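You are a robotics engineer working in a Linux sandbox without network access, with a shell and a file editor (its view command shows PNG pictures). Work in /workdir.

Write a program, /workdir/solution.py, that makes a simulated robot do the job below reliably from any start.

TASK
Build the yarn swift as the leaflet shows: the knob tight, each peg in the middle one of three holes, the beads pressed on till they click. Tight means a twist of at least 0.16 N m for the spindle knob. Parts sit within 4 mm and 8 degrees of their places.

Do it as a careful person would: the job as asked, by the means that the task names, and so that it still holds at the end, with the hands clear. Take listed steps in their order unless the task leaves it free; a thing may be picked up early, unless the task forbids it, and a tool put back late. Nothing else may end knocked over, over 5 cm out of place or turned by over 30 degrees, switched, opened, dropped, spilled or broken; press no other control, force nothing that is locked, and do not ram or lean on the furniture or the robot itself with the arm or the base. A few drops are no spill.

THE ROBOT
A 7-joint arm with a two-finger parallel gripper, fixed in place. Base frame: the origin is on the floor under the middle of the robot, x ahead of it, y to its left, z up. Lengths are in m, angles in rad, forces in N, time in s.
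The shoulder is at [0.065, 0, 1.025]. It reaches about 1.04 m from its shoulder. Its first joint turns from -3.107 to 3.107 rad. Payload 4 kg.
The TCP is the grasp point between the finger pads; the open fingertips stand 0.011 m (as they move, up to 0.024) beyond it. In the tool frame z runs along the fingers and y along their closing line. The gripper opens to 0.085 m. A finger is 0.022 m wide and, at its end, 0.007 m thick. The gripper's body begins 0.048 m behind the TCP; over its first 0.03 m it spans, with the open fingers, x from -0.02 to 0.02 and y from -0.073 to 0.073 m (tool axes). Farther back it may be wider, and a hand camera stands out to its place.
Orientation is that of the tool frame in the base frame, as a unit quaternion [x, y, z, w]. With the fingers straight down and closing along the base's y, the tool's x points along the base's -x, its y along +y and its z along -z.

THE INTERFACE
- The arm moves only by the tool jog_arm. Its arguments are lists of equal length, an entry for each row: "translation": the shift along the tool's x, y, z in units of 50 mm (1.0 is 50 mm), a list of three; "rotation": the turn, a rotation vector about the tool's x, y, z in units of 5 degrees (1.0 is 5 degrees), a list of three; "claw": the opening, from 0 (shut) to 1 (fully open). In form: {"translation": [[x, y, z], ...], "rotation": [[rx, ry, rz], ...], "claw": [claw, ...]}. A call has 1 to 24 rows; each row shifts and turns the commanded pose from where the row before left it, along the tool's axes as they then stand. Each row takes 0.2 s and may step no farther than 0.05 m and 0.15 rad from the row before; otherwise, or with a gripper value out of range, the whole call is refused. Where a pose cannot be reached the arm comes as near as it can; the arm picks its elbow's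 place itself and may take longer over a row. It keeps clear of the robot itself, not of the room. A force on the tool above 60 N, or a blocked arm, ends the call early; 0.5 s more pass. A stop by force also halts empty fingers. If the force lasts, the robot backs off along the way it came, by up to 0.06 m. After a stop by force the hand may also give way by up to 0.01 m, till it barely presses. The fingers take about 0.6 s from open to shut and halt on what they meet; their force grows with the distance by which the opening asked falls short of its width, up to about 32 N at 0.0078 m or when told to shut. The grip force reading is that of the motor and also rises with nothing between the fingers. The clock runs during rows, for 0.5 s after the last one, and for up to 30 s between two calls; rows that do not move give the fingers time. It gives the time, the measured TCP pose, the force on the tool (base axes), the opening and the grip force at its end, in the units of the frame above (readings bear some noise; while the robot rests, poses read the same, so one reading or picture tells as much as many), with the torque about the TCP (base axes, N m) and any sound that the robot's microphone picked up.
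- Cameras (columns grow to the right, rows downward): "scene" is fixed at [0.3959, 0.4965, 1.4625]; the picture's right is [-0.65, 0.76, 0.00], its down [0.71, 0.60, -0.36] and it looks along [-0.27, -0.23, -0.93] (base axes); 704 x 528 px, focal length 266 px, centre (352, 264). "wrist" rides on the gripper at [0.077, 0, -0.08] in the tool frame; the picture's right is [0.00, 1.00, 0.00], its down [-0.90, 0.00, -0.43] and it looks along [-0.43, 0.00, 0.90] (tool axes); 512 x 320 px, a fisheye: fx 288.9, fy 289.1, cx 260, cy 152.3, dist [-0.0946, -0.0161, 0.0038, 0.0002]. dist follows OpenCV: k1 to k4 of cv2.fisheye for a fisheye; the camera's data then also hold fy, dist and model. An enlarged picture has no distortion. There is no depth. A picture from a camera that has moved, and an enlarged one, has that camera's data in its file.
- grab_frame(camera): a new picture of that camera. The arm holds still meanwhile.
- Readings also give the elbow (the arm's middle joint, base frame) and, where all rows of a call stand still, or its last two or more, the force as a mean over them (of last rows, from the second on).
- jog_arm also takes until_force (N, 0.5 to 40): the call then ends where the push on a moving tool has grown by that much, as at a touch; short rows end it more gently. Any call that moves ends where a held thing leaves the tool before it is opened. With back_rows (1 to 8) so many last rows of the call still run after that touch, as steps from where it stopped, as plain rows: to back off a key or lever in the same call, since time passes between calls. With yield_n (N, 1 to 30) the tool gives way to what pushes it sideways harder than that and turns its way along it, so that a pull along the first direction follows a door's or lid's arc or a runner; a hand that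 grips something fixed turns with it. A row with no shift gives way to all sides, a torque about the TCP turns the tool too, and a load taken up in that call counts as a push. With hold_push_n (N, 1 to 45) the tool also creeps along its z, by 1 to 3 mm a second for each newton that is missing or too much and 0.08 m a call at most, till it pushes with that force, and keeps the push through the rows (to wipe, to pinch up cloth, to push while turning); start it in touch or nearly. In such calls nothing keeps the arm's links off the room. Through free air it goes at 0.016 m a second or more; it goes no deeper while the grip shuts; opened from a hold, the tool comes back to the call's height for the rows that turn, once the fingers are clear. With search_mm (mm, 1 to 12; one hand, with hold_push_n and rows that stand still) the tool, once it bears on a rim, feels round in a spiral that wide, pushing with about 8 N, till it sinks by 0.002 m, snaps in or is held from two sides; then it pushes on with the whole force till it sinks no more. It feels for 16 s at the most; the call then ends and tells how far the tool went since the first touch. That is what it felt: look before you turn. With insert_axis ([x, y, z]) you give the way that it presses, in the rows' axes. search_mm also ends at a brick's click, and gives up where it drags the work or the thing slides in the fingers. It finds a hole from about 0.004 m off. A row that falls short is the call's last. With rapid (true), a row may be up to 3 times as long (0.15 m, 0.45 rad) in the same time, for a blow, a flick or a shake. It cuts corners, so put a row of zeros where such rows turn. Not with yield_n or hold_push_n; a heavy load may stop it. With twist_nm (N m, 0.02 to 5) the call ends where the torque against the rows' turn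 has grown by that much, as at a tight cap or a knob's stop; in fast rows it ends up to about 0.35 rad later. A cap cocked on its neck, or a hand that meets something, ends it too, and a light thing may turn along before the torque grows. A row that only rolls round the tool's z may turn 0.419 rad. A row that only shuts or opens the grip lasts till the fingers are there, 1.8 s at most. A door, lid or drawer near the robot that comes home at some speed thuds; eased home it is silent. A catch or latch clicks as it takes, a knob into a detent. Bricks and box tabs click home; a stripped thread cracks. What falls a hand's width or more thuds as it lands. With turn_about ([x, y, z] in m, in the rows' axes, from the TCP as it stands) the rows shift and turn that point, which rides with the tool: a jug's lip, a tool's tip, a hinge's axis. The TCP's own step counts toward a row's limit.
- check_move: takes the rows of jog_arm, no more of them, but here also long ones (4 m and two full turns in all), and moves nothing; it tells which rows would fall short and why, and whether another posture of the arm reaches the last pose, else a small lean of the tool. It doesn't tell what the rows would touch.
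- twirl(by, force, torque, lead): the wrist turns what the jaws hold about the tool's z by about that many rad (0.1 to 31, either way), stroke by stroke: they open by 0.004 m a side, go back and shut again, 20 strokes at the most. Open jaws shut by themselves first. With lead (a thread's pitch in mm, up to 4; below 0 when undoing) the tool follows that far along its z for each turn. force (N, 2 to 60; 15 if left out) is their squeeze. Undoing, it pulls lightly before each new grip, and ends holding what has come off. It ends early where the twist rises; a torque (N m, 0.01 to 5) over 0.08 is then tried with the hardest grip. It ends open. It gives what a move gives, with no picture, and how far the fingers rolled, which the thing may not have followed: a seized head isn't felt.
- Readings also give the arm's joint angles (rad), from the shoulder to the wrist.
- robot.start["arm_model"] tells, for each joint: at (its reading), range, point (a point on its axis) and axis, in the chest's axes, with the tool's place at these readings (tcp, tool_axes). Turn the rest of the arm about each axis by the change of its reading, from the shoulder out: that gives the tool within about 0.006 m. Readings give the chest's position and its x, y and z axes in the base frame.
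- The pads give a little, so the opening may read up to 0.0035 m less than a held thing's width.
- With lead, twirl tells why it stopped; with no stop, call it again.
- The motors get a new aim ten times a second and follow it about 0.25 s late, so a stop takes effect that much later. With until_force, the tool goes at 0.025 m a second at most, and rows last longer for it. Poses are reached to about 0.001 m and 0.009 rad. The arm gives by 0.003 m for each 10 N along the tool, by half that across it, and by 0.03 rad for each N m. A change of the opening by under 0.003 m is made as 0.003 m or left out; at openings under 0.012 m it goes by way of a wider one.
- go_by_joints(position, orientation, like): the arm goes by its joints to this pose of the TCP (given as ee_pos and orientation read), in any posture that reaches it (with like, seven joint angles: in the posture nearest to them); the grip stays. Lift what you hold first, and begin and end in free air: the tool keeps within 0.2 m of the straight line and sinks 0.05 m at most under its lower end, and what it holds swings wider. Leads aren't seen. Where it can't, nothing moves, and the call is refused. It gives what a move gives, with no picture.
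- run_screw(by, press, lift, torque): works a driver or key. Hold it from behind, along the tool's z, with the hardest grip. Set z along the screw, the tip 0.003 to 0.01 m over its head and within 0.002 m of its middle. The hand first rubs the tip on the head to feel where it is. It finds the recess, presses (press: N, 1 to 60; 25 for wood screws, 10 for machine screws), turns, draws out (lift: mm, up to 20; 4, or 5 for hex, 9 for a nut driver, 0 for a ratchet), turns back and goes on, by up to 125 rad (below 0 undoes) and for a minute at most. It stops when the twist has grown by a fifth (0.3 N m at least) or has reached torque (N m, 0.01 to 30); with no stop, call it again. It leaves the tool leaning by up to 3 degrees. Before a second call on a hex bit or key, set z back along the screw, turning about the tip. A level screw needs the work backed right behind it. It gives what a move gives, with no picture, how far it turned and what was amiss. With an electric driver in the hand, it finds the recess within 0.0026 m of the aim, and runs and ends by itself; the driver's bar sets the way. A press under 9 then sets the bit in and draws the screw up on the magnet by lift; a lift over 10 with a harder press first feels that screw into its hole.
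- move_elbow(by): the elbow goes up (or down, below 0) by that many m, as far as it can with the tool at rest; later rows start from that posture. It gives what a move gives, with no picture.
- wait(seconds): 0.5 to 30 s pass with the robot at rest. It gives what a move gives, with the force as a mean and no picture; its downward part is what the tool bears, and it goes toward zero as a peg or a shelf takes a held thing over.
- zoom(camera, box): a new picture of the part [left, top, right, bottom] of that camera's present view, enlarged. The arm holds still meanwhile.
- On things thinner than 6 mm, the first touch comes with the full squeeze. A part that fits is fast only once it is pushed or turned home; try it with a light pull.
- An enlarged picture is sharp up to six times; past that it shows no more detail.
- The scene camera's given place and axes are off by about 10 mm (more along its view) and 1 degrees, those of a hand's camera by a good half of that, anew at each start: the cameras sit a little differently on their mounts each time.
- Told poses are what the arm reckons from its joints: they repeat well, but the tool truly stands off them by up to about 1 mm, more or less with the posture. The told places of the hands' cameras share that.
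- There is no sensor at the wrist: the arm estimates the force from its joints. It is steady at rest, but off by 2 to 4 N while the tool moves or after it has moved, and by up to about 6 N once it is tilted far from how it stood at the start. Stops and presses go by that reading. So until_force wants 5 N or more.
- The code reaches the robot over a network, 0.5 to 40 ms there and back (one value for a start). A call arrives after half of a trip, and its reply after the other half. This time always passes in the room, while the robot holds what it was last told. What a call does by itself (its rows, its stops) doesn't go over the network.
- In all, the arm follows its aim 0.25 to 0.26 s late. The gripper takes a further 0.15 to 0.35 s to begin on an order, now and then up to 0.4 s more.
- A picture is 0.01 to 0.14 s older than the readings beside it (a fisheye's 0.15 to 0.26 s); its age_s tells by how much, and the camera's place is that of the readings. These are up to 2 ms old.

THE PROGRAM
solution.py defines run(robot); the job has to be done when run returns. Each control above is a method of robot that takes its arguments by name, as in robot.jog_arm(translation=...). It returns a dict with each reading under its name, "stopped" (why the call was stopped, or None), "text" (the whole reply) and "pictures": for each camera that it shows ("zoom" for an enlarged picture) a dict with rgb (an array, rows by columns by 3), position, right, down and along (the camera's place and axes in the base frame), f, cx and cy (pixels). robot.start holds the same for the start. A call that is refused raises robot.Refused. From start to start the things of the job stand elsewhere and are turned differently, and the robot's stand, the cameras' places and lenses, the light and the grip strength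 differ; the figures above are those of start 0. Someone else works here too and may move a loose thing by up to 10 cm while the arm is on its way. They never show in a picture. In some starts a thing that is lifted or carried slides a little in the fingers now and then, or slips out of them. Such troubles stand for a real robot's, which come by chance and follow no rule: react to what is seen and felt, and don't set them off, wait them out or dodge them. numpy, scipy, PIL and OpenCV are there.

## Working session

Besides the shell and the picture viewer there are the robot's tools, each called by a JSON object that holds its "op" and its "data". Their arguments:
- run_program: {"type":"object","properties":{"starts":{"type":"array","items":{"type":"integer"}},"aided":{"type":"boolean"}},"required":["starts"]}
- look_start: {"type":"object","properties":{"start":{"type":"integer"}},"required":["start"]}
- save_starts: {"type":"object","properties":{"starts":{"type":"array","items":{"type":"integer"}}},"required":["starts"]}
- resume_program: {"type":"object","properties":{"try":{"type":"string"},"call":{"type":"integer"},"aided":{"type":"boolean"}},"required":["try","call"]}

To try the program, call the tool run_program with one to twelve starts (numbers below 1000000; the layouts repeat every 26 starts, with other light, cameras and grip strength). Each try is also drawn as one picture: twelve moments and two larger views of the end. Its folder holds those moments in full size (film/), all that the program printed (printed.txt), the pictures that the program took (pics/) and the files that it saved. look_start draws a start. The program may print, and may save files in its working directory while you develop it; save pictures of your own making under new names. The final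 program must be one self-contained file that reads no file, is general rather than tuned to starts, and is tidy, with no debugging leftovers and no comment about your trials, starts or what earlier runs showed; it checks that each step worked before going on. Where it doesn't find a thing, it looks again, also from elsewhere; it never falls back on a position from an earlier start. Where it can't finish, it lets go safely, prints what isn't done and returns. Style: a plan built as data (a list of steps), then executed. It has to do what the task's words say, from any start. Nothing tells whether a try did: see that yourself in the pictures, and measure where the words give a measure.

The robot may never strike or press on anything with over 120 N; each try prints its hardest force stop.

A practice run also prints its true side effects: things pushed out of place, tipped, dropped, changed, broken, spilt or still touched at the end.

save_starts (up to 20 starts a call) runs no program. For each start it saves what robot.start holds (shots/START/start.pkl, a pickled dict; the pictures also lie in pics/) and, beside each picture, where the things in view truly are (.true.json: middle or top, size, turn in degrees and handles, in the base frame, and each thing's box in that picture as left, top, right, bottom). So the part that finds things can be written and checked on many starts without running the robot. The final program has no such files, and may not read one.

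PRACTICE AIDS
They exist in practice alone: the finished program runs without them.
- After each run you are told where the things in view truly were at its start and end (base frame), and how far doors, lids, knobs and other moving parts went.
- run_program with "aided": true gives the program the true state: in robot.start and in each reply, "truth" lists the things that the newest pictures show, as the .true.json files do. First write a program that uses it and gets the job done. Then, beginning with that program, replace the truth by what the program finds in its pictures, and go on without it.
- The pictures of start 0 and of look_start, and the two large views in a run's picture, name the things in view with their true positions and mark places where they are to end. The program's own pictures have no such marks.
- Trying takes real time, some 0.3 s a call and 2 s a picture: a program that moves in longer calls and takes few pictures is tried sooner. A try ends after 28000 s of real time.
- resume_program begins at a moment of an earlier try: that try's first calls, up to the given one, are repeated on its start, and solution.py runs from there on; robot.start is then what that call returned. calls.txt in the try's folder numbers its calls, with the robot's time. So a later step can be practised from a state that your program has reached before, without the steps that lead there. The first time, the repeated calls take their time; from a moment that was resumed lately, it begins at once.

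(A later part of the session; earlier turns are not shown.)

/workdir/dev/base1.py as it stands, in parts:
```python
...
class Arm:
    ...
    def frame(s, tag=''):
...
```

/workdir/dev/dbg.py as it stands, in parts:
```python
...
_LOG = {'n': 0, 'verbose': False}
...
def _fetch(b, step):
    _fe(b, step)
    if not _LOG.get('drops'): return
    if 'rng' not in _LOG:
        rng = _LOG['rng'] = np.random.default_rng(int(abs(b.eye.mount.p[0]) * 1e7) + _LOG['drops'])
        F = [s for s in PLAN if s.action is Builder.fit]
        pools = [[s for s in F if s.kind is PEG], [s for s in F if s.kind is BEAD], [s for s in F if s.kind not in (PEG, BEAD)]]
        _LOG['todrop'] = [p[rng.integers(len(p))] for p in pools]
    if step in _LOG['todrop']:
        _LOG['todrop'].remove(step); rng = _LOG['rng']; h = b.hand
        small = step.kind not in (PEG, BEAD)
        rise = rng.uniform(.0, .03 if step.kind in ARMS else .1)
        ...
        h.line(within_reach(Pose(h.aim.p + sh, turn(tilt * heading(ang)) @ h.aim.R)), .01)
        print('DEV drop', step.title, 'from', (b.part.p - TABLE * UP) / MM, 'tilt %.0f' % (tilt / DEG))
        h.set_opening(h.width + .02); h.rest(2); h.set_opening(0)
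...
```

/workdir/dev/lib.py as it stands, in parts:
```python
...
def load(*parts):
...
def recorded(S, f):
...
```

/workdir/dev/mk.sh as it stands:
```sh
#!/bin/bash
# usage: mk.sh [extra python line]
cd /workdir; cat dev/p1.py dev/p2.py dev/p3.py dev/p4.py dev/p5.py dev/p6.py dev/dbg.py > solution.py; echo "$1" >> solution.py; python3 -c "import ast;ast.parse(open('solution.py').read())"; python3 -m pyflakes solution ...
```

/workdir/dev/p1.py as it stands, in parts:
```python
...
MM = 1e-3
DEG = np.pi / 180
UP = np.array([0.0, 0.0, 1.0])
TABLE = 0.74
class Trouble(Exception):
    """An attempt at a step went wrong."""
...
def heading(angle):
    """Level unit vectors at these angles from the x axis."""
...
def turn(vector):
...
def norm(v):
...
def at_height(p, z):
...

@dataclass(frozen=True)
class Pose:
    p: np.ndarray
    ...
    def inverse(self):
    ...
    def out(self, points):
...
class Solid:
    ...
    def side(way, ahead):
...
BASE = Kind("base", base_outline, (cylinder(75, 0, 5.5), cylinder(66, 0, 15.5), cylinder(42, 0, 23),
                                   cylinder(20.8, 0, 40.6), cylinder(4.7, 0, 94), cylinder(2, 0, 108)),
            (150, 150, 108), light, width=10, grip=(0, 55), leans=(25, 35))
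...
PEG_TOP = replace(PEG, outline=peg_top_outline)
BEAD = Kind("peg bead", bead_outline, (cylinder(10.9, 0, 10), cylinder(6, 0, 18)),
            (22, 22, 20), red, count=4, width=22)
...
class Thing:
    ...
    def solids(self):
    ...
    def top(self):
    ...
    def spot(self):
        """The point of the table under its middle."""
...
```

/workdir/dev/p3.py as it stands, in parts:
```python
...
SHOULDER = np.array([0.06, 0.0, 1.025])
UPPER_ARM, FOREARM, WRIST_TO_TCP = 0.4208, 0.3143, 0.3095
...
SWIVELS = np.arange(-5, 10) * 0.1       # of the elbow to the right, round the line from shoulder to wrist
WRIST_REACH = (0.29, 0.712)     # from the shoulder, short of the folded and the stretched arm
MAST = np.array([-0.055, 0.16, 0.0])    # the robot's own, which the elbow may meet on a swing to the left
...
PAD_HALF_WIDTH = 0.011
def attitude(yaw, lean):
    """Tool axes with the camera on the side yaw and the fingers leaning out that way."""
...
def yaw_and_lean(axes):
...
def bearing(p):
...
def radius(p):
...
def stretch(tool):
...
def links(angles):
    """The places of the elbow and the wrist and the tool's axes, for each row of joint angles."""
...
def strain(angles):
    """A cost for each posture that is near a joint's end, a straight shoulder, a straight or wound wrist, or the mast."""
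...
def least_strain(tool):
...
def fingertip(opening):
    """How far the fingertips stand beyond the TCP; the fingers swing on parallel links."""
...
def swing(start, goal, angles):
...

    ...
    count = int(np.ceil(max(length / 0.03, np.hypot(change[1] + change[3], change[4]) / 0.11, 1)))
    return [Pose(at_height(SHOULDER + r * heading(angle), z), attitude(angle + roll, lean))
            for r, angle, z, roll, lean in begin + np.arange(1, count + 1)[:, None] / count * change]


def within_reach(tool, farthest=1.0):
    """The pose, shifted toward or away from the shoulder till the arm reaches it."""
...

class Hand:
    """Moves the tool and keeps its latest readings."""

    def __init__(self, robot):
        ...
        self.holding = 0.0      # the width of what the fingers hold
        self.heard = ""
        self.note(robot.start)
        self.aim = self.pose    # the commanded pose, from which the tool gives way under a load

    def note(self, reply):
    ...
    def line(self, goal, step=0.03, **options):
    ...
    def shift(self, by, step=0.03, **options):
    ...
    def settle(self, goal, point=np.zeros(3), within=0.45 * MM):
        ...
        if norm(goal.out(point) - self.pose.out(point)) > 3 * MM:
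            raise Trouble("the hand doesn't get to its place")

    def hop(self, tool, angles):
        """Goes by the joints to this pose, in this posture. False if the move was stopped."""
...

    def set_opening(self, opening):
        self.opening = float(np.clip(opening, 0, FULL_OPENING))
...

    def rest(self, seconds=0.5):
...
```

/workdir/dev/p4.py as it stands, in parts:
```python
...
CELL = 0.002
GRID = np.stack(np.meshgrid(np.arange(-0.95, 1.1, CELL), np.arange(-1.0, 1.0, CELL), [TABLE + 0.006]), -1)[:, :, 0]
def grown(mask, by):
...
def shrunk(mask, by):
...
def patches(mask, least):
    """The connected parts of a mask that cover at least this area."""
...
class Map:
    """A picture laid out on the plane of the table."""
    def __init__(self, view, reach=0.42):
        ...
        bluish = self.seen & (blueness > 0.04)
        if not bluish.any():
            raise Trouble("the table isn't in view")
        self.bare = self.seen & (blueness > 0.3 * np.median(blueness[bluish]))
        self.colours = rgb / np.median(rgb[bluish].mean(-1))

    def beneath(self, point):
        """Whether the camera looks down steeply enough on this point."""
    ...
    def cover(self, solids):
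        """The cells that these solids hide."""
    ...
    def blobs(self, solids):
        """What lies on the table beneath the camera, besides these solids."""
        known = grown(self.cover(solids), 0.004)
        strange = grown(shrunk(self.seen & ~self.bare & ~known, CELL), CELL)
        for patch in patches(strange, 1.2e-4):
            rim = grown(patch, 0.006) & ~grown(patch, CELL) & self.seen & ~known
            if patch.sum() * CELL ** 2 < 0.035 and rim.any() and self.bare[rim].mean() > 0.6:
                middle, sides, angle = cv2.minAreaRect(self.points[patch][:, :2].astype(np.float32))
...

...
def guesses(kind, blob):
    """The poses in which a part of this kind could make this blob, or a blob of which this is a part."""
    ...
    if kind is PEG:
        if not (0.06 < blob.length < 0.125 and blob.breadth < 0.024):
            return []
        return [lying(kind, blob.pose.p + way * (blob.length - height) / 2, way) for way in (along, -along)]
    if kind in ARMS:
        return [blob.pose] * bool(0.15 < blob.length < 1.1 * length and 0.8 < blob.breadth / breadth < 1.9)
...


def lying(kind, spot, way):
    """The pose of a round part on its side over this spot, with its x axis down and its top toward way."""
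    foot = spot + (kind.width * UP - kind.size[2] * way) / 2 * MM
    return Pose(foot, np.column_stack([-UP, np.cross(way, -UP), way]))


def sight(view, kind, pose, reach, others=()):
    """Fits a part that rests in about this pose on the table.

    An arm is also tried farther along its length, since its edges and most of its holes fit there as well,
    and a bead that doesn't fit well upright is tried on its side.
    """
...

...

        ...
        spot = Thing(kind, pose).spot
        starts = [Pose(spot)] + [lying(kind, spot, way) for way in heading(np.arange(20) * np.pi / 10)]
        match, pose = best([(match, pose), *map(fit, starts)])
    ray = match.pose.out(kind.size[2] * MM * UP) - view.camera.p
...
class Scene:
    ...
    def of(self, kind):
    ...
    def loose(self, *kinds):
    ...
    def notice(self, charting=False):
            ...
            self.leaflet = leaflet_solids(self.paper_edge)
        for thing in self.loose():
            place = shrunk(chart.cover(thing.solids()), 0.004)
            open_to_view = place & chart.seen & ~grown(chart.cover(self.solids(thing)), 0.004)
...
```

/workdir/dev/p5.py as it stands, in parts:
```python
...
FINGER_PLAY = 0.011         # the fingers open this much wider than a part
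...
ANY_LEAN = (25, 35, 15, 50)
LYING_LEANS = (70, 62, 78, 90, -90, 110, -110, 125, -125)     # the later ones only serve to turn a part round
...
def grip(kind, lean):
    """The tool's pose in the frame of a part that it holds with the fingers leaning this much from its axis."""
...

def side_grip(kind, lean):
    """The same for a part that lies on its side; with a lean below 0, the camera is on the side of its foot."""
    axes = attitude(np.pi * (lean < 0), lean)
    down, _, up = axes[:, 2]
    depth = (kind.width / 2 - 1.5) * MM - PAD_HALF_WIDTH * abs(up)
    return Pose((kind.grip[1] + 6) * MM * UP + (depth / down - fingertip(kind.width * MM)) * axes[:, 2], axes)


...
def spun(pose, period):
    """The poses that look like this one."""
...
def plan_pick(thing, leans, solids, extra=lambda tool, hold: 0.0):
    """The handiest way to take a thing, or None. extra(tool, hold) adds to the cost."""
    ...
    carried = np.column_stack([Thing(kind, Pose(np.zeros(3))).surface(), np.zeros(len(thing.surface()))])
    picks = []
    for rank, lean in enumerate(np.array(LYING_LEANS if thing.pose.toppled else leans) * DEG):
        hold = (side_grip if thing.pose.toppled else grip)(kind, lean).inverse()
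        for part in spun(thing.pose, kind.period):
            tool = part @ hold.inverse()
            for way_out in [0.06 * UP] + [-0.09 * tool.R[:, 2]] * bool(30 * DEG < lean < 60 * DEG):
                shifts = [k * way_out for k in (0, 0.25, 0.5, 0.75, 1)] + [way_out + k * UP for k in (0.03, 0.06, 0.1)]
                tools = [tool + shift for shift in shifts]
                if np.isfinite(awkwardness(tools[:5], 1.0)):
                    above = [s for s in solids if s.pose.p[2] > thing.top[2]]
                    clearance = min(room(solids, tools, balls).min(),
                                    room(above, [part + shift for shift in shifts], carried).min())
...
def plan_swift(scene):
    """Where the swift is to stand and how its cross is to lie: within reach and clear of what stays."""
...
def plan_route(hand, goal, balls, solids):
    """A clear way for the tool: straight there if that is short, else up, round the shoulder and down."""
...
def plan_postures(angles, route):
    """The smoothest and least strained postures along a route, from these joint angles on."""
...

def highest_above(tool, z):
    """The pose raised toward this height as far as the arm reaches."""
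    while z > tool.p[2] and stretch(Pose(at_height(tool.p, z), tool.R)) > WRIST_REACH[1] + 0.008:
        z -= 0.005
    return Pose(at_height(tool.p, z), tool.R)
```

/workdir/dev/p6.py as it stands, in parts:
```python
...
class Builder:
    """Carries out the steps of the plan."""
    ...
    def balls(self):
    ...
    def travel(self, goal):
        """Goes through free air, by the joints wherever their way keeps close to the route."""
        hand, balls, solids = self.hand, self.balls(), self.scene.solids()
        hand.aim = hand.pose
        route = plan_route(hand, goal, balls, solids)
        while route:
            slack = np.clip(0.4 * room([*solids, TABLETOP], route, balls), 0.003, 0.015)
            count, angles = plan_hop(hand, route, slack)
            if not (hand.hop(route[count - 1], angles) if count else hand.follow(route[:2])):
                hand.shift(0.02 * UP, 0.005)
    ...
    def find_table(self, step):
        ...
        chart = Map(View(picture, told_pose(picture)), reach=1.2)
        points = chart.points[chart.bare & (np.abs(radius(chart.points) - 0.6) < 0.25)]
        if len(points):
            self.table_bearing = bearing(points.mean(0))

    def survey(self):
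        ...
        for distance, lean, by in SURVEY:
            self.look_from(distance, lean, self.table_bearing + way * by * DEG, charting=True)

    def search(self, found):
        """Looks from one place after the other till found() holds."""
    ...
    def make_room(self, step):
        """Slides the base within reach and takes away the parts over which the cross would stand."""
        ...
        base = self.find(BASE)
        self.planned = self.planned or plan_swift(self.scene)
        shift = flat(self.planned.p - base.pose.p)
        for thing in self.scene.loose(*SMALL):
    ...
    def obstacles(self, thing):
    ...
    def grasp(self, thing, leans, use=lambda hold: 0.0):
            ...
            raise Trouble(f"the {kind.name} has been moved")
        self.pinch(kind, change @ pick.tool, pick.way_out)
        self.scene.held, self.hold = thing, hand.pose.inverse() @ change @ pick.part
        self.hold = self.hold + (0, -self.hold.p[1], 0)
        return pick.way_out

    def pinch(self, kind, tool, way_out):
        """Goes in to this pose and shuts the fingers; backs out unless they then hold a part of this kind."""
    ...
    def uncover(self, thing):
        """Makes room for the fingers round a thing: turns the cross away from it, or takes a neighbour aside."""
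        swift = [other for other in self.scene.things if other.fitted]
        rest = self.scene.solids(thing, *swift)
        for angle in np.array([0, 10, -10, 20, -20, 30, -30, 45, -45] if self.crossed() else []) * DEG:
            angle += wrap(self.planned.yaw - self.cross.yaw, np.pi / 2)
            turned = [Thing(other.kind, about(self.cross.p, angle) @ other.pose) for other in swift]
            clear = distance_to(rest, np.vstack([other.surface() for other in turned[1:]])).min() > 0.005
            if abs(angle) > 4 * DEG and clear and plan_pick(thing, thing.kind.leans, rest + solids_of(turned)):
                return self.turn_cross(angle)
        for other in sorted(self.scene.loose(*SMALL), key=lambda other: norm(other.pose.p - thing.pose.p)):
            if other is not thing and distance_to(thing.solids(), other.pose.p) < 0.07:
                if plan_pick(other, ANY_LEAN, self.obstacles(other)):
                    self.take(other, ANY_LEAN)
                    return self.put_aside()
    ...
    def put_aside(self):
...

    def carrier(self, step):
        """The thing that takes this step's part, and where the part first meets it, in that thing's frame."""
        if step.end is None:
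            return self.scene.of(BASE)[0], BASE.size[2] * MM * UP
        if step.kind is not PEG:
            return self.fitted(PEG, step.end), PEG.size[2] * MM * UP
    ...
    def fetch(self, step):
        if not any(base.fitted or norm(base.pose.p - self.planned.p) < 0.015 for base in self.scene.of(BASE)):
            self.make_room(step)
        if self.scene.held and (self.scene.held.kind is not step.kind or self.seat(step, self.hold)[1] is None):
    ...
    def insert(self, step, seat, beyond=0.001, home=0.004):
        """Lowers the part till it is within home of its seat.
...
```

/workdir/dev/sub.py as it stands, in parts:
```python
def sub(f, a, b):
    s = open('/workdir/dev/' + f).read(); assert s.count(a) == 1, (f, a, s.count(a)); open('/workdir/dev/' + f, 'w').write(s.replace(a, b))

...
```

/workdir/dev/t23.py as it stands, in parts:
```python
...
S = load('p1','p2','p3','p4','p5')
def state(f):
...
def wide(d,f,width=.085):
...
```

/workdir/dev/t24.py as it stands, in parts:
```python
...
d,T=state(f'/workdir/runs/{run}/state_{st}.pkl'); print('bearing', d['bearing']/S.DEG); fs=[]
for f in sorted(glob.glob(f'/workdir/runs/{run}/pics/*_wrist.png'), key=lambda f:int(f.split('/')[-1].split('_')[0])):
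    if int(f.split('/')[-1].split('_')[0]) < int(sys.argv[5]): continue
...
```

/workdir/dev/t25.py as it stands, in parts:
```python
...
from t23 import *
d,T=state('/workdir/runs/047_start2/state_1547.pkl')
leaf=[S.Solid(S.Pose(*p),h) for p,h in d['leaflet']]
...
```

```bash
cd /workdir; mkdir -p dev/bak/c7; cp dev/p[1-6].py dev/dbg.py dev/bak/c7/; cat dev/sub.py; cat > dev/e1.py <<'E'
import sys; sys.path.insert(0,'/workdir/dev')
from sub import *

# --- the table's bearing is refined by each survey
sub('p4.py','''@dataclass(frozen=True)
class Blob:''','''def middle_bearing(points, otherwise):
    """The bearing of the middle of those points that are within easy reach."""
    points = points[np.abs(radius(points) - 0.6) < 0.25]
    return bearing(points.mean(0)) if len(points) else otherwise


@dataclass(frozen=True)
class Blob:''')
sub('p6.py','''        points = chart.points[chart.bare & (np.abs(radius(chart.points) - 0.6) < 0.25)]
        if len(points):
            self.table_bearing = bearing(points.mean(0))
''','''        self.table_bearing = middle_bearing(chart.points[chart.bare], self.table_bearing)
''')
sub('p6.py','''self.table_bearing + way * by * DEG, charting=True)
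''','''self.table_bearing + way * by * DEG, charting=True)
        self.table_bearing = middle_bearing(GRID[self.scene.table], self.table_bearing)
''')
sub('p4.py','''        if not bluish.any():
            raise Trouble("the table isn't in view")
        self.bare = self.seen & (blueness > 0.3 * np.median(blueness[bluish]))
        self.colours = rgb / np.median(rgb[bluish].mean(-1))
''','''        self.bare, self.colours = bluish, rgb
        if bluish.any():
            self.bare = self.seen & (blueness > 0.3 * np.median(blueness[bluish]))
            self.colours = rgb / np.median(rgb[bluish].mean(-1))
''')

# --- blobs at the table's edge
sub('p4.py','''def middle_bearing(''','''def hull(mask):
    """The convex hull of a mask's large parts."""
    filled = np.zeros(mask.shape, np.uint8)
    if parts := patches(mask, 0.005):
        cv2.fillConvexPoly(filled, cv2.convexHull(cv2.findNonZero(np.any(parts, 0).astype(np.uint8))), 1)
    return filled > 0


def middle_bearing(''')
sub('p4.py','''        known = grown(self.cover(solids), 0.004)
        strange = grown(shrunk(self.seen & ~self.bare & ~known, CELL), CELL)
        for patch in patches(strange, 1.2e-4):
            rim = grown(patch, 0.006) & ~grown(patch, CELL) & self.seen & ~known
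''','''        unknown = self.seen & shrunk(hull(self.bare), 0.004) & ~grown(self.cover(solids), 0.004)
        for patch in patches(grown(shrunk(unknown & ~self.bare, CELL), CELL), 1.2e-4):
            rim = grown(patch, 0.006) & ~grown(patch, CELL) & unknown
''')

# --- forgetting only what is well in view
sub('p4.py','''        for thing in self.loose():
            place = shrunk(''','''        for thing in [thing for thing in self.loose() if chart.beneath(thing.spot)]:
            place = shrunk(''')

# --- toppled beads rest on any facet
sub('p4.py','''def lying(kind, spot, way):
    """The pose of a round part on its side over this spot, with its x axis down and its top toward way."""
    foot = spot + (kind.width * UP - kind.size[2] * way) / 2 * MM
    return Pose(foot, np.column_stack([-UP, np.cross(way, -UP), way]))
''','''def lying(kind, spot, way, tilt=90):
    """The pose of a round part over this spot that has toppled toward way by tilt (degrees)."""
    axes = turn(tilt * DEG * np.cross(UP, way)) @ np.column_stack([way, np.cross(UP, way), UP])
    return Pose(spot + (kind.width * UP - kind.size[2] * axes[:, 2]) / 2 * MM, axes)
''')
sub('p4.py','''    and a bead that doesn't fit well upright is tried on its side.''','''    and a bead that doesn't fit well is tried on each of the faces on which it can rest.''')
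sub('p4.py','''        starts = [Pose(spot)] + [lying(kind, spot, way) for way in heading(np.arange(20) * np.pi / 10)]
''','''        ways = heading(np.arange(20) * np.pi / 10)
        starts = [Pose(spot)] + [lying(kind, spot, way, tilt) for way in ways for tilt in (90, 101, 126, 157)]
''')
sub('p5.py','''def side_grip(kind, lean):
    """The same for a part that lies on its side; with a lean below 0, the camera is on the side of its foot."""
    axes = attitude(np.pi * (lean < 0), lean)
    down, _, up = axes[:, 2]
    depth = (kind.width / 2 - 1.5) * MM - PAD_HALF_WIDTH * abs(up)
    return Pose((kind.grip[1] + 6) * MM * UP + (depth / down - fingertip(kind.width * MM)) * axes[:, 2], axes)
''','''def side_grips(thing):
    """The same for each way to take a toppled part; with a lean below 0, the camera is on the side of its foot."""
    kind = thing.kind
    for lean in np.array(LYING_LEANS) * DEG:
        axes = attitude(np.pi * (lean < 0), lean)
        aslant, _, steep = -UP @ thing.pose.R @ axes
        depth = (kind.width / 2 - 1.5) * MM - PAD_HALF_WIDTH * abs(aslant)
        if steep > 0.8:
            yield Pose((kind.grip[1] + 6) * MM * UP + (depth / steep - fingertip(kind.width * MM)) * axes[:, 2], axes)
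''')
sub('p5.py','''    picks = []
    for rank, lean in enumerate(np.array(LYING_LEANS if thing.pose.toppled else leans) * DEG):
        hold = (side_grip if thing.pose.toppled else grip)(kind, lean).inverse()
        for part in spun(thing.pose, kind.period):
            tool = part @ hold.inverse()
            for way_out in [0.06 * UP] + [-0.09 * tool.R[:, 2]] * bool(30 * DEG < lean < 60 * DEG):
''','''    above = [s for s in solids if s.pose.p[2] > max(thing.top[2], TABLE + 0.04)]
    picks = []
    for rank, tool in enumerate(side_grips(thing) if thing.pose.toppled else [grip(kind, by * DEG) for by in leans]):
        hold = tool.inverse()
        for part in spun(thing.pose, kind.period):
            tool = part @ hold.inverse()
            for way_out in [0.06 * UP] + [-0.09 * tool.R[:, 2]] * bool(yaw_and_lean(tool.R)[1] > 31 * DEG):
''')
sub('p5.py','''                    above = [s for s in solids if s.pose.p[2] > thing.top[2]]
''','')

# --- the base may be moved till something is on it
sub('p6.py','''        self.planned = self.planned or plan_swift(self.scene)
''','''        if not self.planned or norm(self.planned.p - base.pose.p) > 0.05:
            self.planned = plan_swift(self.scene)
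''')
sub('p6.py','''    def carrier(self, step):
        """The thing that takes this step's part, and where the part first meets it, in that thing's frame."""
        if step.end is None:
            return self.scene.of(BASE)[0], BASE.size[2] * MM * UP
''','''    def base_in_place(self):
        return any(base.fitted or norm(base.pose.p - self.planned.p) < 0.015 for base in self.scene.of(BASE))

    def carrier(self, step):
        """The thing that takes this step's part, and where the part first meets it, in that thing's frame."""
        if not self.base_in_place():
            raise Trouble("the base has been moved")
        if step.end is None:
            return self.scene.of(BASE)[0], BASE.size[2] * MM * UP
''')
sub('p6.py','''        if not any(base.fitted or norm(base.pose.p - self.planned.p) < 0.015 for base in self.scene.of(BASE)):
            self.make_room(step)''','''        if not self.base_in_place():
            self.make_room(step)''')

# --- swings stay within reach; a wound arm is unwound
sub('p3.py','''    return [Pose(at_height(SHOULDER + r * heading(angle), z), attitude(angle + roll, lean))
            for r, angle, z, roll, lean in begin + np.arange(1, count + 1)[:, None] / count * change]
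''','''    return [within_reach(Pose(at_height(SHOULDER + r * heading(angle), z), attitude(angle + roll, lean)))
            for r, angle, z, roll, lean in begin + np.arange(1, count)[:, None] / count * change] + [goal]
''')
sub('p3.py','''        self.heard = ""
        self.note(robot.start)''','''        self.heard = ""
        self.stuck = False
        self.note(robot.start)''')
sub('p3.py','''            raise Trouble("the hand doesn't get to its place")
''','''            self.stuck = True
            raise Trouble("the hand doesn't get to its place")
''')
sub('p3.py','''    def set_opening(self, opening):''','''    def unwind(self):
        """Rises and takes the joints to an easy posture high over the table."""
        self.line(highest_above(self.pose, max(self.pose.p[2], TABLE + 0.3)))
        path = np.linspace(self.angles, [bearing(self.pose.p), *EASY_POSTURE], 6)[1:]
        for angles, _, end, axes in zip(path, *links(path)):
            if not self.hop(Pose(end + WRIST_TO_TCP * axes[:, 2], axes), angles):
                raise Trouble("the hand met something on its way")
        self.stuck = False

    def set_opening(self, opening):''')
sub('p3.py','''WRIST_REACH = (''','''EASY_POSTURE = (0.25, 0.0, 1.7, 0.0, 0.7, 0.0)      # of all joints but the first
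WRIST_REACH = (''')
hi='''

def highest_above(tool, z):
    """The pose raised toward this height as far as the arm reaches."""
    while z > tool.p[2] and stretch(Pose(at_height(tool.p, z), tool.R)) > WRIST_REACH[1] + 0.008:
        z -= 0.005
    return Pose(at_height(tool.p, z), tool.R)
'''
sub('p5.py',hi,'')
sub('p3.py','''

class Hand:''',hi+'''

class Hand:''')
sub('p6.py','''        hand, balls, solids = self.hand, self.balls(), self.scene.solids()
        hand.aim = hand.pose
        route = plan_route(hand, goal, balls, solids)
''','''        hand, balls, solids = self.hand, self.balls(), self.scene.solids()
        hand.aim = hand.pose
        route = plan_route(hand, goal, balls, solids)
        if hand.stuck or strain(plan_postures(hand.angles, route))[-1] > least_strain(goal) + 12:
            hand.unwind()
            route = plan_route(hand, goal, balls, solids)
''')

# --- a toppled bead out of a side grip's reach is shifted first
sub('p6.py','''        self.pinch(kind, change @ pick.tool, pick.way_out)
        self.scene.held, self.hold = thing, hand.pose.inverse() @ change @ pick.part
        self.hold = self.hold + (0, -self.hold.p[1], 0)
        return pick.way_out
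''','''        self.seize(thing, replace(pick, part=change @ pick.part, tool=change @ pick.tool))
        return pick.way_out

    def seize(self, thing, pick):
        self.pinch(thing.kind, pick.tool, pick.way_out)
        hold = self.hand.pose.inverse() @ pick.part
        self.scene.held, self.hold = thing, hold + (0, -hold.p[1], 0)
''')
sub('p6.py','''        """Makes room for the fingers round a thing: turns the cross away from it, or takes a neighbour aside."""
''','''        """Makes room for the fingers round a thing: turns the cross away from it, or takes a neighbour aside.

        A toppled bead is nearly a ball, so any grip will do for taking it to a handier spot.
        """
        if thing.kind is BEAD and thing.pose.toppled:
            thing.pose = Pose(thing.spot)
            if pick := plan_pick(thing, ANY_LEAN, self.obstacles(thing)):
                self.hand.set_opening(BEAD.width * MM + FINGER_PLAY)
                self.travel(pick.tool + pick.way_out)
                self.seize(thing, pick)
                self.hand.shift(pick.way_out, 0.006)
                return self.put_aside()
''')
E
python3 dev/e1.py; grep -n "def turn\b\|def turn(" -A2 dev/p1.py; bash dev/mk.sh "_LOG['verbose']=True"
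```

```text
def sub(f, a, b):
    s = open('/workdir/dev/' + f).read(); assert s.count(a) == 1, (f, a, s.count(a)); open('/workdir/dev/' + f, 'w').write(s.replace(a, b))

def between(f, a, b, new):
    s = open('/workdir/dev/'+f).read(); assert s.count(a) == 1, (f, a, s.count(a)); i = s.index(a); j = s.index(b, i); open('/workdir/dev/'+f,'w').write(s[:i] + new + s[j:])
37:def turn(vector):
38-    return Rotation.from_rotvec(vector).as_matrix()
39-
```

```bash
cd /workdir; cat > dev/t26.py <<'E'
import sys,time; sys.path.insert(0,'/workdir/dev')
from t23 import *
import types
O=types.ModuleType('old'); sys.modules['old']=O; exec('\n'.join(open(f'/workdir/dev/bak/c7/p{k}.py').read() for k in range(1,6)),O.__dict__)
for run,n in (('047_start10',165),('047_start2',196),('047_start10',160),('047_start0',185)):
    try: v,calls=recorded(S,f'/workdir/runs/{run}/v{n:03d}.pkl')
    except Exception as e: print(e); continue
    c=calls[0]
    if c['kind']!='peg bead': print(run,n,c['kind']); continue
    t=time.time(); m=S.sight(v,S.BEAD,c['pose'],c['reach'],c['others']); print(run,n,'q %.2f'%m.quality,m.pose.p*1000,'tilt %.0f'%np.degrees(np.arccos(m.pose.R[2,2])),'%.1fs'%(time.time()-t))
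d,T=state('/workdir/runs/047_start12/state_1170.pkl'); b=[t for t in T if t.kind is S.PEG and not t.fitted]
if b: p=S.plan_pick(b[0],(),[s for t in T if t is not b[0] for s in t.solids()]); print('peg pick',p and p.cost)
tot=0
for run in sys.argv[1:]:
    fs=sorted(glob.glob(f'/workdir/runs/{run}/state_*.pkl')); d,T=state(fs[-1])
    pics=sorted(glob.glob(f'/workdir/runs/{run}/pics/*_wrist.png'), key=lambda f:int(f.split('/')[-1].split('_')[0]))
    for f in pics[1:17]+(pics[-22:] if run.endswith('t6') else []):
        v=wide(d,f)
        def bl(M):
            return [(b.pose.p[:2].round(3).tolist(), round(b.length,3), round(b.breadth,3)) for b in M.Map(v).blobs([]) if any(M.guesses(k,b) for k in M.KINDS)]
        a,b=bl(O),bl(S); tot+=len(a)
        near=lambda x,L:any(np.hypot(*np.subtract(x[0],y[0]))<.004 and abs(x[1]-y[1])<.006 for y in L)
        lost=[x for x in a if not near(x,b)]; new=[x for x in b if not near(x,a)]
        if lost or new: print(run,f.split('/')[-1],'lost',lost,'new',new)
print(tot)
E
python3 dev/t26.py 047_start6 047_start9 047_start3 047_start8 047_start2 047_start1 2>&1 | cut -c1-220
```

```text
047_start10 165 q 0.82 [ 58.69 709.19 760.21] tilt 157 3.9s
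047_start2 196 q 0.73 [512.11 569.38 751.  ] tilt 90 4.7s
047_start10 160 cross
047_start0 185 q 0.97 [360.19 638.76 899.8 ] tilt 0 0.1s
047_start6 006_wrist.png lost [([0.332, 0.406], 0.388, 0.047)] new [([0.319, 0.421], 0.348, 0.047)]
047_start6 149_wrist.png lost [([0.332, 0.407], 0.388, 0.047)] new [([0.318, 0.422], 0.348, 0.047)]
047_start6 785_wrist.png lost [] new [([0.606, -0.037], 0.055, 0.019)]
047_start6 790_wrist.png lost [] new [([0.617, -0.041], 0.032, 0.019)]
047_start6 808_wrist.png lost [] new [([0.459, 0.513], 0.22, 0.148)]
047_start6 842_wrist.png lost [] new [([0.604, -0.036], 0.062, 0.019)]
047_start6 847_wrist.png lost [] new [([0.609, -0.033], 0.056, 0.019)]
047_start6 873_wrist.png lost [] new [([0.616, -0.039], 0.032, 0.018)]
047_start9 178_wrist.png lost [] new [([0.506, 0.181], 0.126, 0.047)]
047_start8 071_wrist.png lost [] new [([0.579, 0.051], 0.049, 0.021)]
047_start8 178_wrist.png lost [] new [([0.578, 0.051], 0.049, 0.02)]
047_start2 055_wrist.png lost [([0.049, 0.539], 0.104, 0.061)] new []
047_start2 231_wrist.png lost [([0.047, 0.545], 0.093, 0.056)] new []
047_start1 006_wrist.png lost [([0.297, 0.376], 0.366, 0.037)] new [([0.293, 0.38], 0.353, 0.037)]
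047_start1 134_wrist.png lost [([0.299, 0.374], 0.371, 0.037)] new [([0.296, 0.377], 0.363, 0.037)]
598
```

```bash
cd /workdir; python3 - <<'E'
import sys; sys.path.insert(0,'/workdir/dev')
from sub import *
sub('p4.py','''        if not (0.06 < blob.length < 0.125 and blob.breadth < 0.024):
            return []
        return [lying(kind, blob.pose.p + way * (blob.length - height) / 2, way) for way in (along, -along)]
''','''        spots = [blob.pose.p + end * along * (blob.length - height) / 2 for end in (-1, 1)]
        slender = 0.045 < blob.length < 0.125 and blob.breadth < 0.024
        return [lying(kind, spot, way) for spot in spots for way in (along, -along) if slender]
''')
E
cat > tmp/hook.py <<'E'
_LOG['verbose']=True
def _run(robot):
    b = Builder(robot); h = b.hand
    def put(q):
        q = np.array(q)
        path = np.linspace(h.angles, q, 7)[1:]
        for a, _, e, x in zip(path, *links(path)): h.hop(Pose(e + WRIST_TO_TCP * x[:, 2], x), a)
    for q0, q in (([.8, .25, 0, 1.7, 2.7, -.7, -2.], [0.7, 0.3, 0., 1.9, 2.7, -0.7, -2.]), ([1.6, .3, .8, 1.6, 2.8, -.9, -2.8], [1.9, 0.2, 1.2, 2.2, 2.3, -0.4, -2.3]), ([.8, .25, 0, 1.7, -.7, -.7, .8], [.5, 1.1, -1.1, 2.4, -.7, -1.8, .8])):
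        h.unwind(); print('-- wind'); put(q0); put(q)
        print('-- travel; strain', strain(h.angles[None]))
        goal = Pose(np.array([.36, .36, TABLE + .26]), attitude(.9, .4))
        b.travel(goal); print('-- at', h.pose.p, strain(h.angles[None]))
E
bash dev/mk.sh "$(cat tmp/hook.py)"
```

```text
(no output)
```

{"op": "run_program", "data": {"starts": [0], "aided": true}}

```text
start 0: the program ran to its end; ended at 101 s after 68 calls; force stops 0; side effects: none; picture: runs/048_start0/film.png
truly, at the start (base frame, m): swift base middle [0.361, 0.499, 0.794], turned 44.0 degrees; ball bearing middle [0.427, 0.255, 0.745], turned 151.0 degrees; thrust washer middle [0.475, 0.172, 0.744], turned 26.0 degrees; brass collar middle [0.431, 0.381, 0.746], turned -102.0 degrees; pale arm middle [0.242, 0.42, 0.751], turned -42.0 degrees; dark arm middle [0.168, 0.381, 0.751], turned -42.0 degrees; yarn peg middle [0.571, 0.198, 0.795], turned 159.0 degrees; yarn rest disc middle [0.28, 0.619, 0.745], turned 57.0 degrees; yarn peg middle [0.589, 0.245, 0.795], turned 159.0 degrees; yarn rest disc middle [0.183, 0.705, 0.745], turned -26.0 degrees; yarn peg middle [0.618, 0.18, 0.795], turned 159.0 degrees; yarn rest disc middle [0.233, 0.546, 0.745], turned 42.0 degrees; yarn peg middle [0.636, 0.227, 0.795], turned 159.0 degrees; yarn rest disc middle [0.074, 0.616, 0.745], turned -55.0 degrees; spindle knob middle [0.485, 0.331, 0.749], turned -41.0 degrees; peg bead middle [0.154, 0.608, 0.75], turned 49.0 degrees
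truly, at the end (base frame, m): swift base middle [0.361, 0.499, 0.794], turned 44.0 degrees; ball bearing middle [0.427, 0.255, 0.745], turned 151.0 degrees; thrust washer middle [0.475, 0.172, 0.744], turned 26.0 degrees; brass collar middle [0.431, 0.381, 0.746], turned -102.0 degrees; pale arm middle [0.242, 0.42, 0.751], turned -42.0 degrees; dark arm middle [0.168, 0.381, 0.751], turned -42.0 degrees; yarn peg middle [0.571, 0.198, 0.795], turned 159.0 degrees; yarn rest disc middle [0.28, 0.619, 0.745], turned 57.0 degrees; yarn peg middle [0.589, 0.245, 0.795], turned 159.0 degrees; yarn rest disc middle [0.183, 0.705, 0.745], turned -26.0 degrees; yarn peg middle [0.618, 0.18, 0.795], turned 159.0 degrees; yarn rest disc middle [0.233, 0.546, 0.745], turned 42.0 degrees; yarn peg middle [0.636, 0.227, 0.795], turned 159.0 degrees; yarn rest disc middle [0.074, 0.616, 0.745], turned -55.0 degrees; spindle knob middle [0.485, 0.331, 0.749], turned -41.0 degrees; peg bead middle [0.154, 0.608, 0.75], turned 49.0 degrees
-- travel; strain [30.88]
-- at [0.36 0.36 1.  ] [64.37]
-- wind
-- travel; strain [25.99]
-- at [0.36 0.36 1.  ] [49.91]
-- wind
-- travel; strain [0.82]
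-- at [0.36 0.36 1.  ] [2.32]
```

```bash
cd /workdir; cut -c1-200 runs/048_start0/log.txt | sed 's/ F \[[^]]*\]//' | head -70
```

```text
   t0.0 [-24.7 375.4 334.4] w85.2 el [  72   81 1437] q [ 1.5  0.2 -0.4  1.6  0.1  1.4  1.3]  
   t1.2 [-24.7 375.4 334.4] w85.2 el [  72   81 1437] q [ 1.5  0.2 -0.4  1.6  0.1  1.4  1.3]  
   t2.4 [-35.5 411.3 321.3] w85.2 el [  71   92 1435] q [ 1.5  0.2 -0.3  1.6  0.1  1.3  1. ]  
   t3.8 [-44.3 442.6 311.4] w85.2 el [  68   97 1434] q [ 1.5  0.2 -0.3  1.6  0.1  1.1  0.7]  
   t5.0 [-50.4 471.7 305.8] w85.2 el [  65   99 1434] q [ 1.6  0.2 -0.3  1.6  0.1  1.   0.5]  
   t6.1 [-55.7 501.  302.9] w85.2 el [  61  102 1433] q [ 1.6  0.2 -0.2  1.7  0.1  0.8  0.2]  
   t7.2 [-58.8 528.8 303. ] w85.2 el [  63  109 1431] q [ 1.6  0.3 -0.2  1.7  0.1  0.7 -0.1]  
-- wind
   t9.2 [ 82.8 615.3 358.3] w85.2 el [  78  110 1431] q [ 1.5  0.3 -0.2  1.7  0.5  0.5 -0.4]  
   t11.1 [181.1 655.8 424.2] w85.2 el [  89  104 1431] q [ 1.3  0.3 -0.1  1.7  1.   0.2 -0.7]  
   t12.9 [239.3 661.8 460.5] w85.2 el [ 107   97 1431] q [ 1.2  0.3 -0.2  1.7  1.2  0.  -0.8]  
   t15.6 [278.3 637.3 448. ] w85.2 el [ 115   91 1432] q [ 1.1  0.3 -0.1  1.7  1.8 -0.2 -1.3]  
   t17.5 [323.1 571.7 392. ] w85.2 el [ 124   83 1432] q [ 1.   0.3  0.   1.7  2.2 -0.5 -1.7]  
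   t19.4 [382.3 453.1 321.3] w85.2 el [ 134   72 1433] q [ 0.8  0.2  0.   1.7  2.7 -0.7 -2. ]  
   t20.2 [381.5 437.5 302.2] w85.2 el [ 137   73 1432] q [ 0.8  0.3  0.   1.7  2.7 -0.7 -2. ]  
   t21.0 [378.5 423.  283.4] w85.2 el [ 139   74 1431] q [ 0.8  0.3  0.1  1.8  2.7 -0.7 -2. ]  
   t21.8 [375.8 409.  266.6] w85.2 el [ 143   76 1429] q [ 0.8  0.3  0.1  1.8  2.7 -0.7 -2. ]  
   t22.6 [370.7 394.1 248.5] w85.2 el [ 145   79 1428] q [ 0.8  0.3  0.1  1.8  2.7 -0.7 -2. ]  
   t23.4 [365.5 379.2 232.9] w85.2 el [ 150   77 1428] q [ 0.8  0.3  0.   1.9  2.7 -0.7 -2. ]  
   t24.2 [359.7 363.8 217. ] w85.2 el [ 155   79 1427] q [ 0.7  0.3  0.1  1.9  2.7 -0.7 -2. ]  
-- travel; strain [30.88]
   t25.1 [359.8 363.  231.1] w85.2 el [ 133   75 1432] q [ 0.8  0.2  0.1  1.9  2.7 -0.7 -2.3]  
   t26.1 [360.3 361.8 245.9] w85.2 el [ 112   68 1436] q [ 1.   0.2  0.2  1.9  2.9 -0.7 -2.6]  
   t27.0 [360.  360.6 260.6] w85.2 el [  92   71 1438] q [ 1.2  0.2  0.4  1.9  3.  -0.7 -3. ]  
-- at [0.36 0.36 1.  ] [64.37]
   t27.9 [360.2 361.4 300.2] w85.2 el [  79   60 1441] q [ 1.4  0.1  0.6  1.8  3.  -0.8 -3. ]  
   t30.3 [368.9 486.8 377.6] w85.2 el [  87   59 1441] q [ 1.2  0.1  0.4  1.8  2.4 -0.5 -2.4]  
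   t32.8 [438.9 522.3 454.1] w85.2 el [  96   63 1438] q [ 1.1  0.2  0.3  1.8  1.9 -0.2 -1.8]  
   t35.3 [509.4 479.5 456.5] w85.2 el [ 105   71 1437] q [ 1.1  0.2  0.2  1.8  1.2  0.1 -1.2]  
   t37.7 [508.7 424.2 380.8] w85.2 el [ 118   75 1434] q [ 1.   0.2  0.1  1.7  0.6  0.4 -0.6]  
   t40.1 [406.3 416.8 303.3] w85.2 el [ 133   74 1433] q [ 0.8  0.2 -0.   1.7  0.   0.7 -0. ]  
-- wind
   t42.2 [503.3 438.1 370.5] w85.2 el [ 124   87 1431] q [ 1.   0.3  0.1  1.7  0.4  0.4 -0.4]  
   t44.2 [524.5 495.6 449.8] w85.2 el [ 113   96 1431] q [ 1.1  0.3  0.3  1.7  0.9  0.2 -0.9]  
   t46.4 [478.3 558.2 487.3] w85.2 el [ 110   98 1430] q [ 1.2  0.3  0.3  1.7  1.4 -0.1 -1.4]  
   t48.6 [404.  586.1 460.7] w85.2 el [  92  108 1429] q [ 1.3  0.3  0.5  1.6  1.9 -0.4 -1.9]  
   t50.6 [351.7 550.1 391.5] w85.2 el [  77  115 1428] q [ 1.5  0.3  0.7  1.6  2.3 -0.6 -2.3]  
   t52.6 [348.7 449.5 334.2] w85.2 el [  59  121 1428] q [ 1.6  0.3  0.8  1.6  2.8 -0.9 -2.8]  
   t53.7 [339.8 433.6 320.6] w85.2 el [  53  103 1432] q [ 1.7  0.2  0.9  1.7  2.7 -0.8 -2.7]  
   t54.6 [337.4 424.4 304.7] w85.2 el [  51   98 1434] q [ 1.8  0.2  1.   1.8  2.7 -0.7 -2.6]  
   t55.6 [336.5 410.7 289.2] w85.2 el [  47   89 1436] q [ 1.8  0.2  1.1  1.9  2.6 -0.6 -2.6]  
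   t56.6 [336.2 395.  273.7] w85.2 el [  45   85 1437] q [ 1.9  0.2  1.1  2.   2.5 -0.6 -2.5]  
   t57.5 [336.8 372.6 257.7] w85.2 el [  43   74 1439] q [ 1.9  0.2  1.2  2.1  2.4 -0.5 -2.4]  
   t58.5 [337.8 346.5 240.1] w85.2 el [  42   69 1440] q [ 2.   0.2  1.3  2.2  2.4 -0.4 -2.3]  
-- travel; strain [25.99]
   t60.3 [360.  360.5 259.5] w85.2 el [  54  108 1431] q [ 1.7  0.2  1.   1.9  2.7 -0.7 -2.7]  
-- at [0.36 0.36 1.  ] [49.91]
   t61.2 [360.1 359.7 299.9] w85.2 el [  47   88 1436] q [ 1.8  0.2  1.1  1.8  2.8 -0.8 -2.8]  
   t63.5 [384.4 477.5 373.8] w85.2 el [  62   80 1438] q [ 1.6  0.2  0.9  1.8  2.3 -0.5 -2.3]  
   t65.8 [454.5 511.5 446.1] w85.2 el [  78   86 1436] q [ 1.4  0.2  0.7  1.8  1.7 -0.2 -1.7]  
   t68.3 [518.6 469.6 446.4] w85.2 el [  94   87 1435] q [ 1.3  0.2  0.4  1.8  1.2  0.1 -1.2]  
   t70.6 [512.1 419.4 374.8] w85.2 el [ 116   81 1433] q [ 1.   0.2  0.2  1.7  0.6  0.4 -0.6]  
   t72.9 [407.5 416.1 303.3] w85.2 el [ 135   73 1432] q [ 0.8  0.3 -0.1  1.7  0.   0.7 -0. ]  
-- wind
   t74.3 [439.6 467.1 344.8] w85.2 el [ 140   68 1431] q [ 0.8  0.3 -0.1  1.7 -0.1  0.5  0.1]  
   t75.7 [476.6 499.9 400. ] w85.2 el [ 136   72 1432] q [ 0.8  0.3 -0.   1.7 -0.2  0.2  0.3]  
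   t77.1 [517.9 508.6 461.6] w85.2 el [ 136   72 1432] q [ 0.8  0.3 -0.   1.7 -0.2  0.   0.3]  
   t78.5 [557.8 493.2 524. ] w85.2 el [ 137   71 1432] q [ 0.8  0.3 -0.   1.7 -0.4 -0.2  0.5]  
   t79.9 [594.4 453.  581.8] w85.2 el [ 137   71 1432] q [ 0.8  0.3 -0.   1.7 -0.6 -0.5  0.7]  
   t81.2 [620.7 392.4 630.3] w85.2 el [ 135   69 1433] q [ 0.8  0.2 -0.   1.7 -0.7 -0.7  0.8]  
   t82.5 [607.6 435.3 509.4] w85.2 el [ 182  106 1413] q [ 0.8  0.4 -0.2  1.8 -0.7 -0.9  0.8]  
   t83.7 [576.4 458.1 400.1] w85.2 el [ 226  136 1387] q [ 0.7  0.5 -0.3  1.9 -0.7 -1.1  0.8]  
   t84.9 [534.2 464.5 308.9] w85.2 el [ 267  160 1353] q [ 0.7  0.7 -0.5  2.  -0.7 -1.2  0.8]  
   t86.2 [485.6 458.6 241.4] w85.2 el [ 309  175 1315] q [ 0.6  0.8 -0.7  2.2 -0.7 -1.4  0.8]  
   t87.4 [438.6 444.2 197.5] w85.2 el [ 344  182 1275] q [ 0.6  0.9 -0.8  2.3 -0.7 -1.6  0.7]  
   t88.6 [398.9 424.4 175.2] w85.2 el [ 378  184 1231] q [ 0.5  1.1 -1.   2.4 -0.7 -1.7  0.7]  
-- travel; strain [0.82]
   t90.7 [403.9 427.9 185.4] w85.2 el [ 301  154 1334] q [ 0.6  0.8 -0.7  2.4 -0.7 -1.3  0.5]  
   t92.7 [395.4 416.4 196.3] w85.2 el [ 206  137 1394] q [ 0.8  0.5 -0.4  2.4 -0.7 -0.8  0.4]  
   t94.4 [384.7 400.2 207.1] w85.2 el [ 137  120 1420] q [ 1.   0.3 -0.   2.3 -0.6 -0.5  0.3]  
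```

```bash
cd /workdir; python3 - <<'E'
import sys; sys.path.insert(0,'/workdir/dev')
from sub import *
sub('p6.py','''        route = plan_route(hand, goal, balls, solids)
        if hand.stuck or strain(plan_postures(hand.angles, route))[-1] > least_strain(goal) + 12:
            hand.unwind()
            route = plan_route(hand, goal, balls, solids)
''','''        if hand.stuck or strain(hand.angles[None])[0] > least_strain(hand.pose) + 12:
            hand.unwind()
        route = plan_route(hand, goal, balls, solids)
''')
from lib import *
import glob,re
S=load('p1','p2','p3')
for f in sorted(glob.glob('/workdir/runs/04[57]_start*/log.txt')):
    Q=[];tt=[]
    for l in open(f):
        m=re.search(r't([\d.]+) .* q \[([^]]*)\]',l)
        if m: Q.append([float(x) for x in m.group(2).split()]); tt.append(float(m.group(1)))
    Q=np.array(Q); st=S.strain(Q); _,e,ax=S.links(Q); out=[]
    for i in np.nonzero(st>8)[0]:
        ex=st[i]-S.least_strain(S.Pose(e[i]+S.WRIST_TO_TCP*ax[i][:,2],ax[i]))
        if ex>8: out.append((tt[i],round(ex)))
    print(f.split('/')[-2],len(out),out[:1],out[-1:], max([o[1] for o in out],default=0))
E
```

```text
045_start0 1 [(0.0, 10)] [(0.0, 10)] 10
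045_start1 0 [] [] 0
045_start12 0 [] [] 0
045_start3 0 [] [] 0
045_start4 0 [] [] 0
045_start5 0 [] [] 0
045_start6 26 [(1537.4, 8)] [(1582.6, 20)] 20
045_start7 0 [] [] 0
047_start0 190 [(0.0, 10)] [(1832.9, 31)] 55
047_start1 0 [] [] 0
047_start10 0 [] [] 0
047_start11 8 [(865.7, 77)] [(879.5, 35)] 105
047_start12 0 [] [] 0
047_start2 0 [] [] 0
047_start3 0 [] [] 0
047_start4 0 [] [] 0
047_start6 0 [] [] 0
047_start7 2 [(644.2, 10)] [(705.6, 10)] 10
047_start8 0 [] [] 0
047_start9 0 [] [] 0
```

```bash
cd /workdir; bash dev/mk.sh "_LOG['verbose']=True"; tail -3 solution.py; df -h /workdir | tail -1; du -sh runs
```

```text
        raise Trouble('dev slip')
Builder.fetch = _fetch
_LOG['verbose']=True
/dev/vda        252G  8.2G   73G  11% /
6.8G	runs
```

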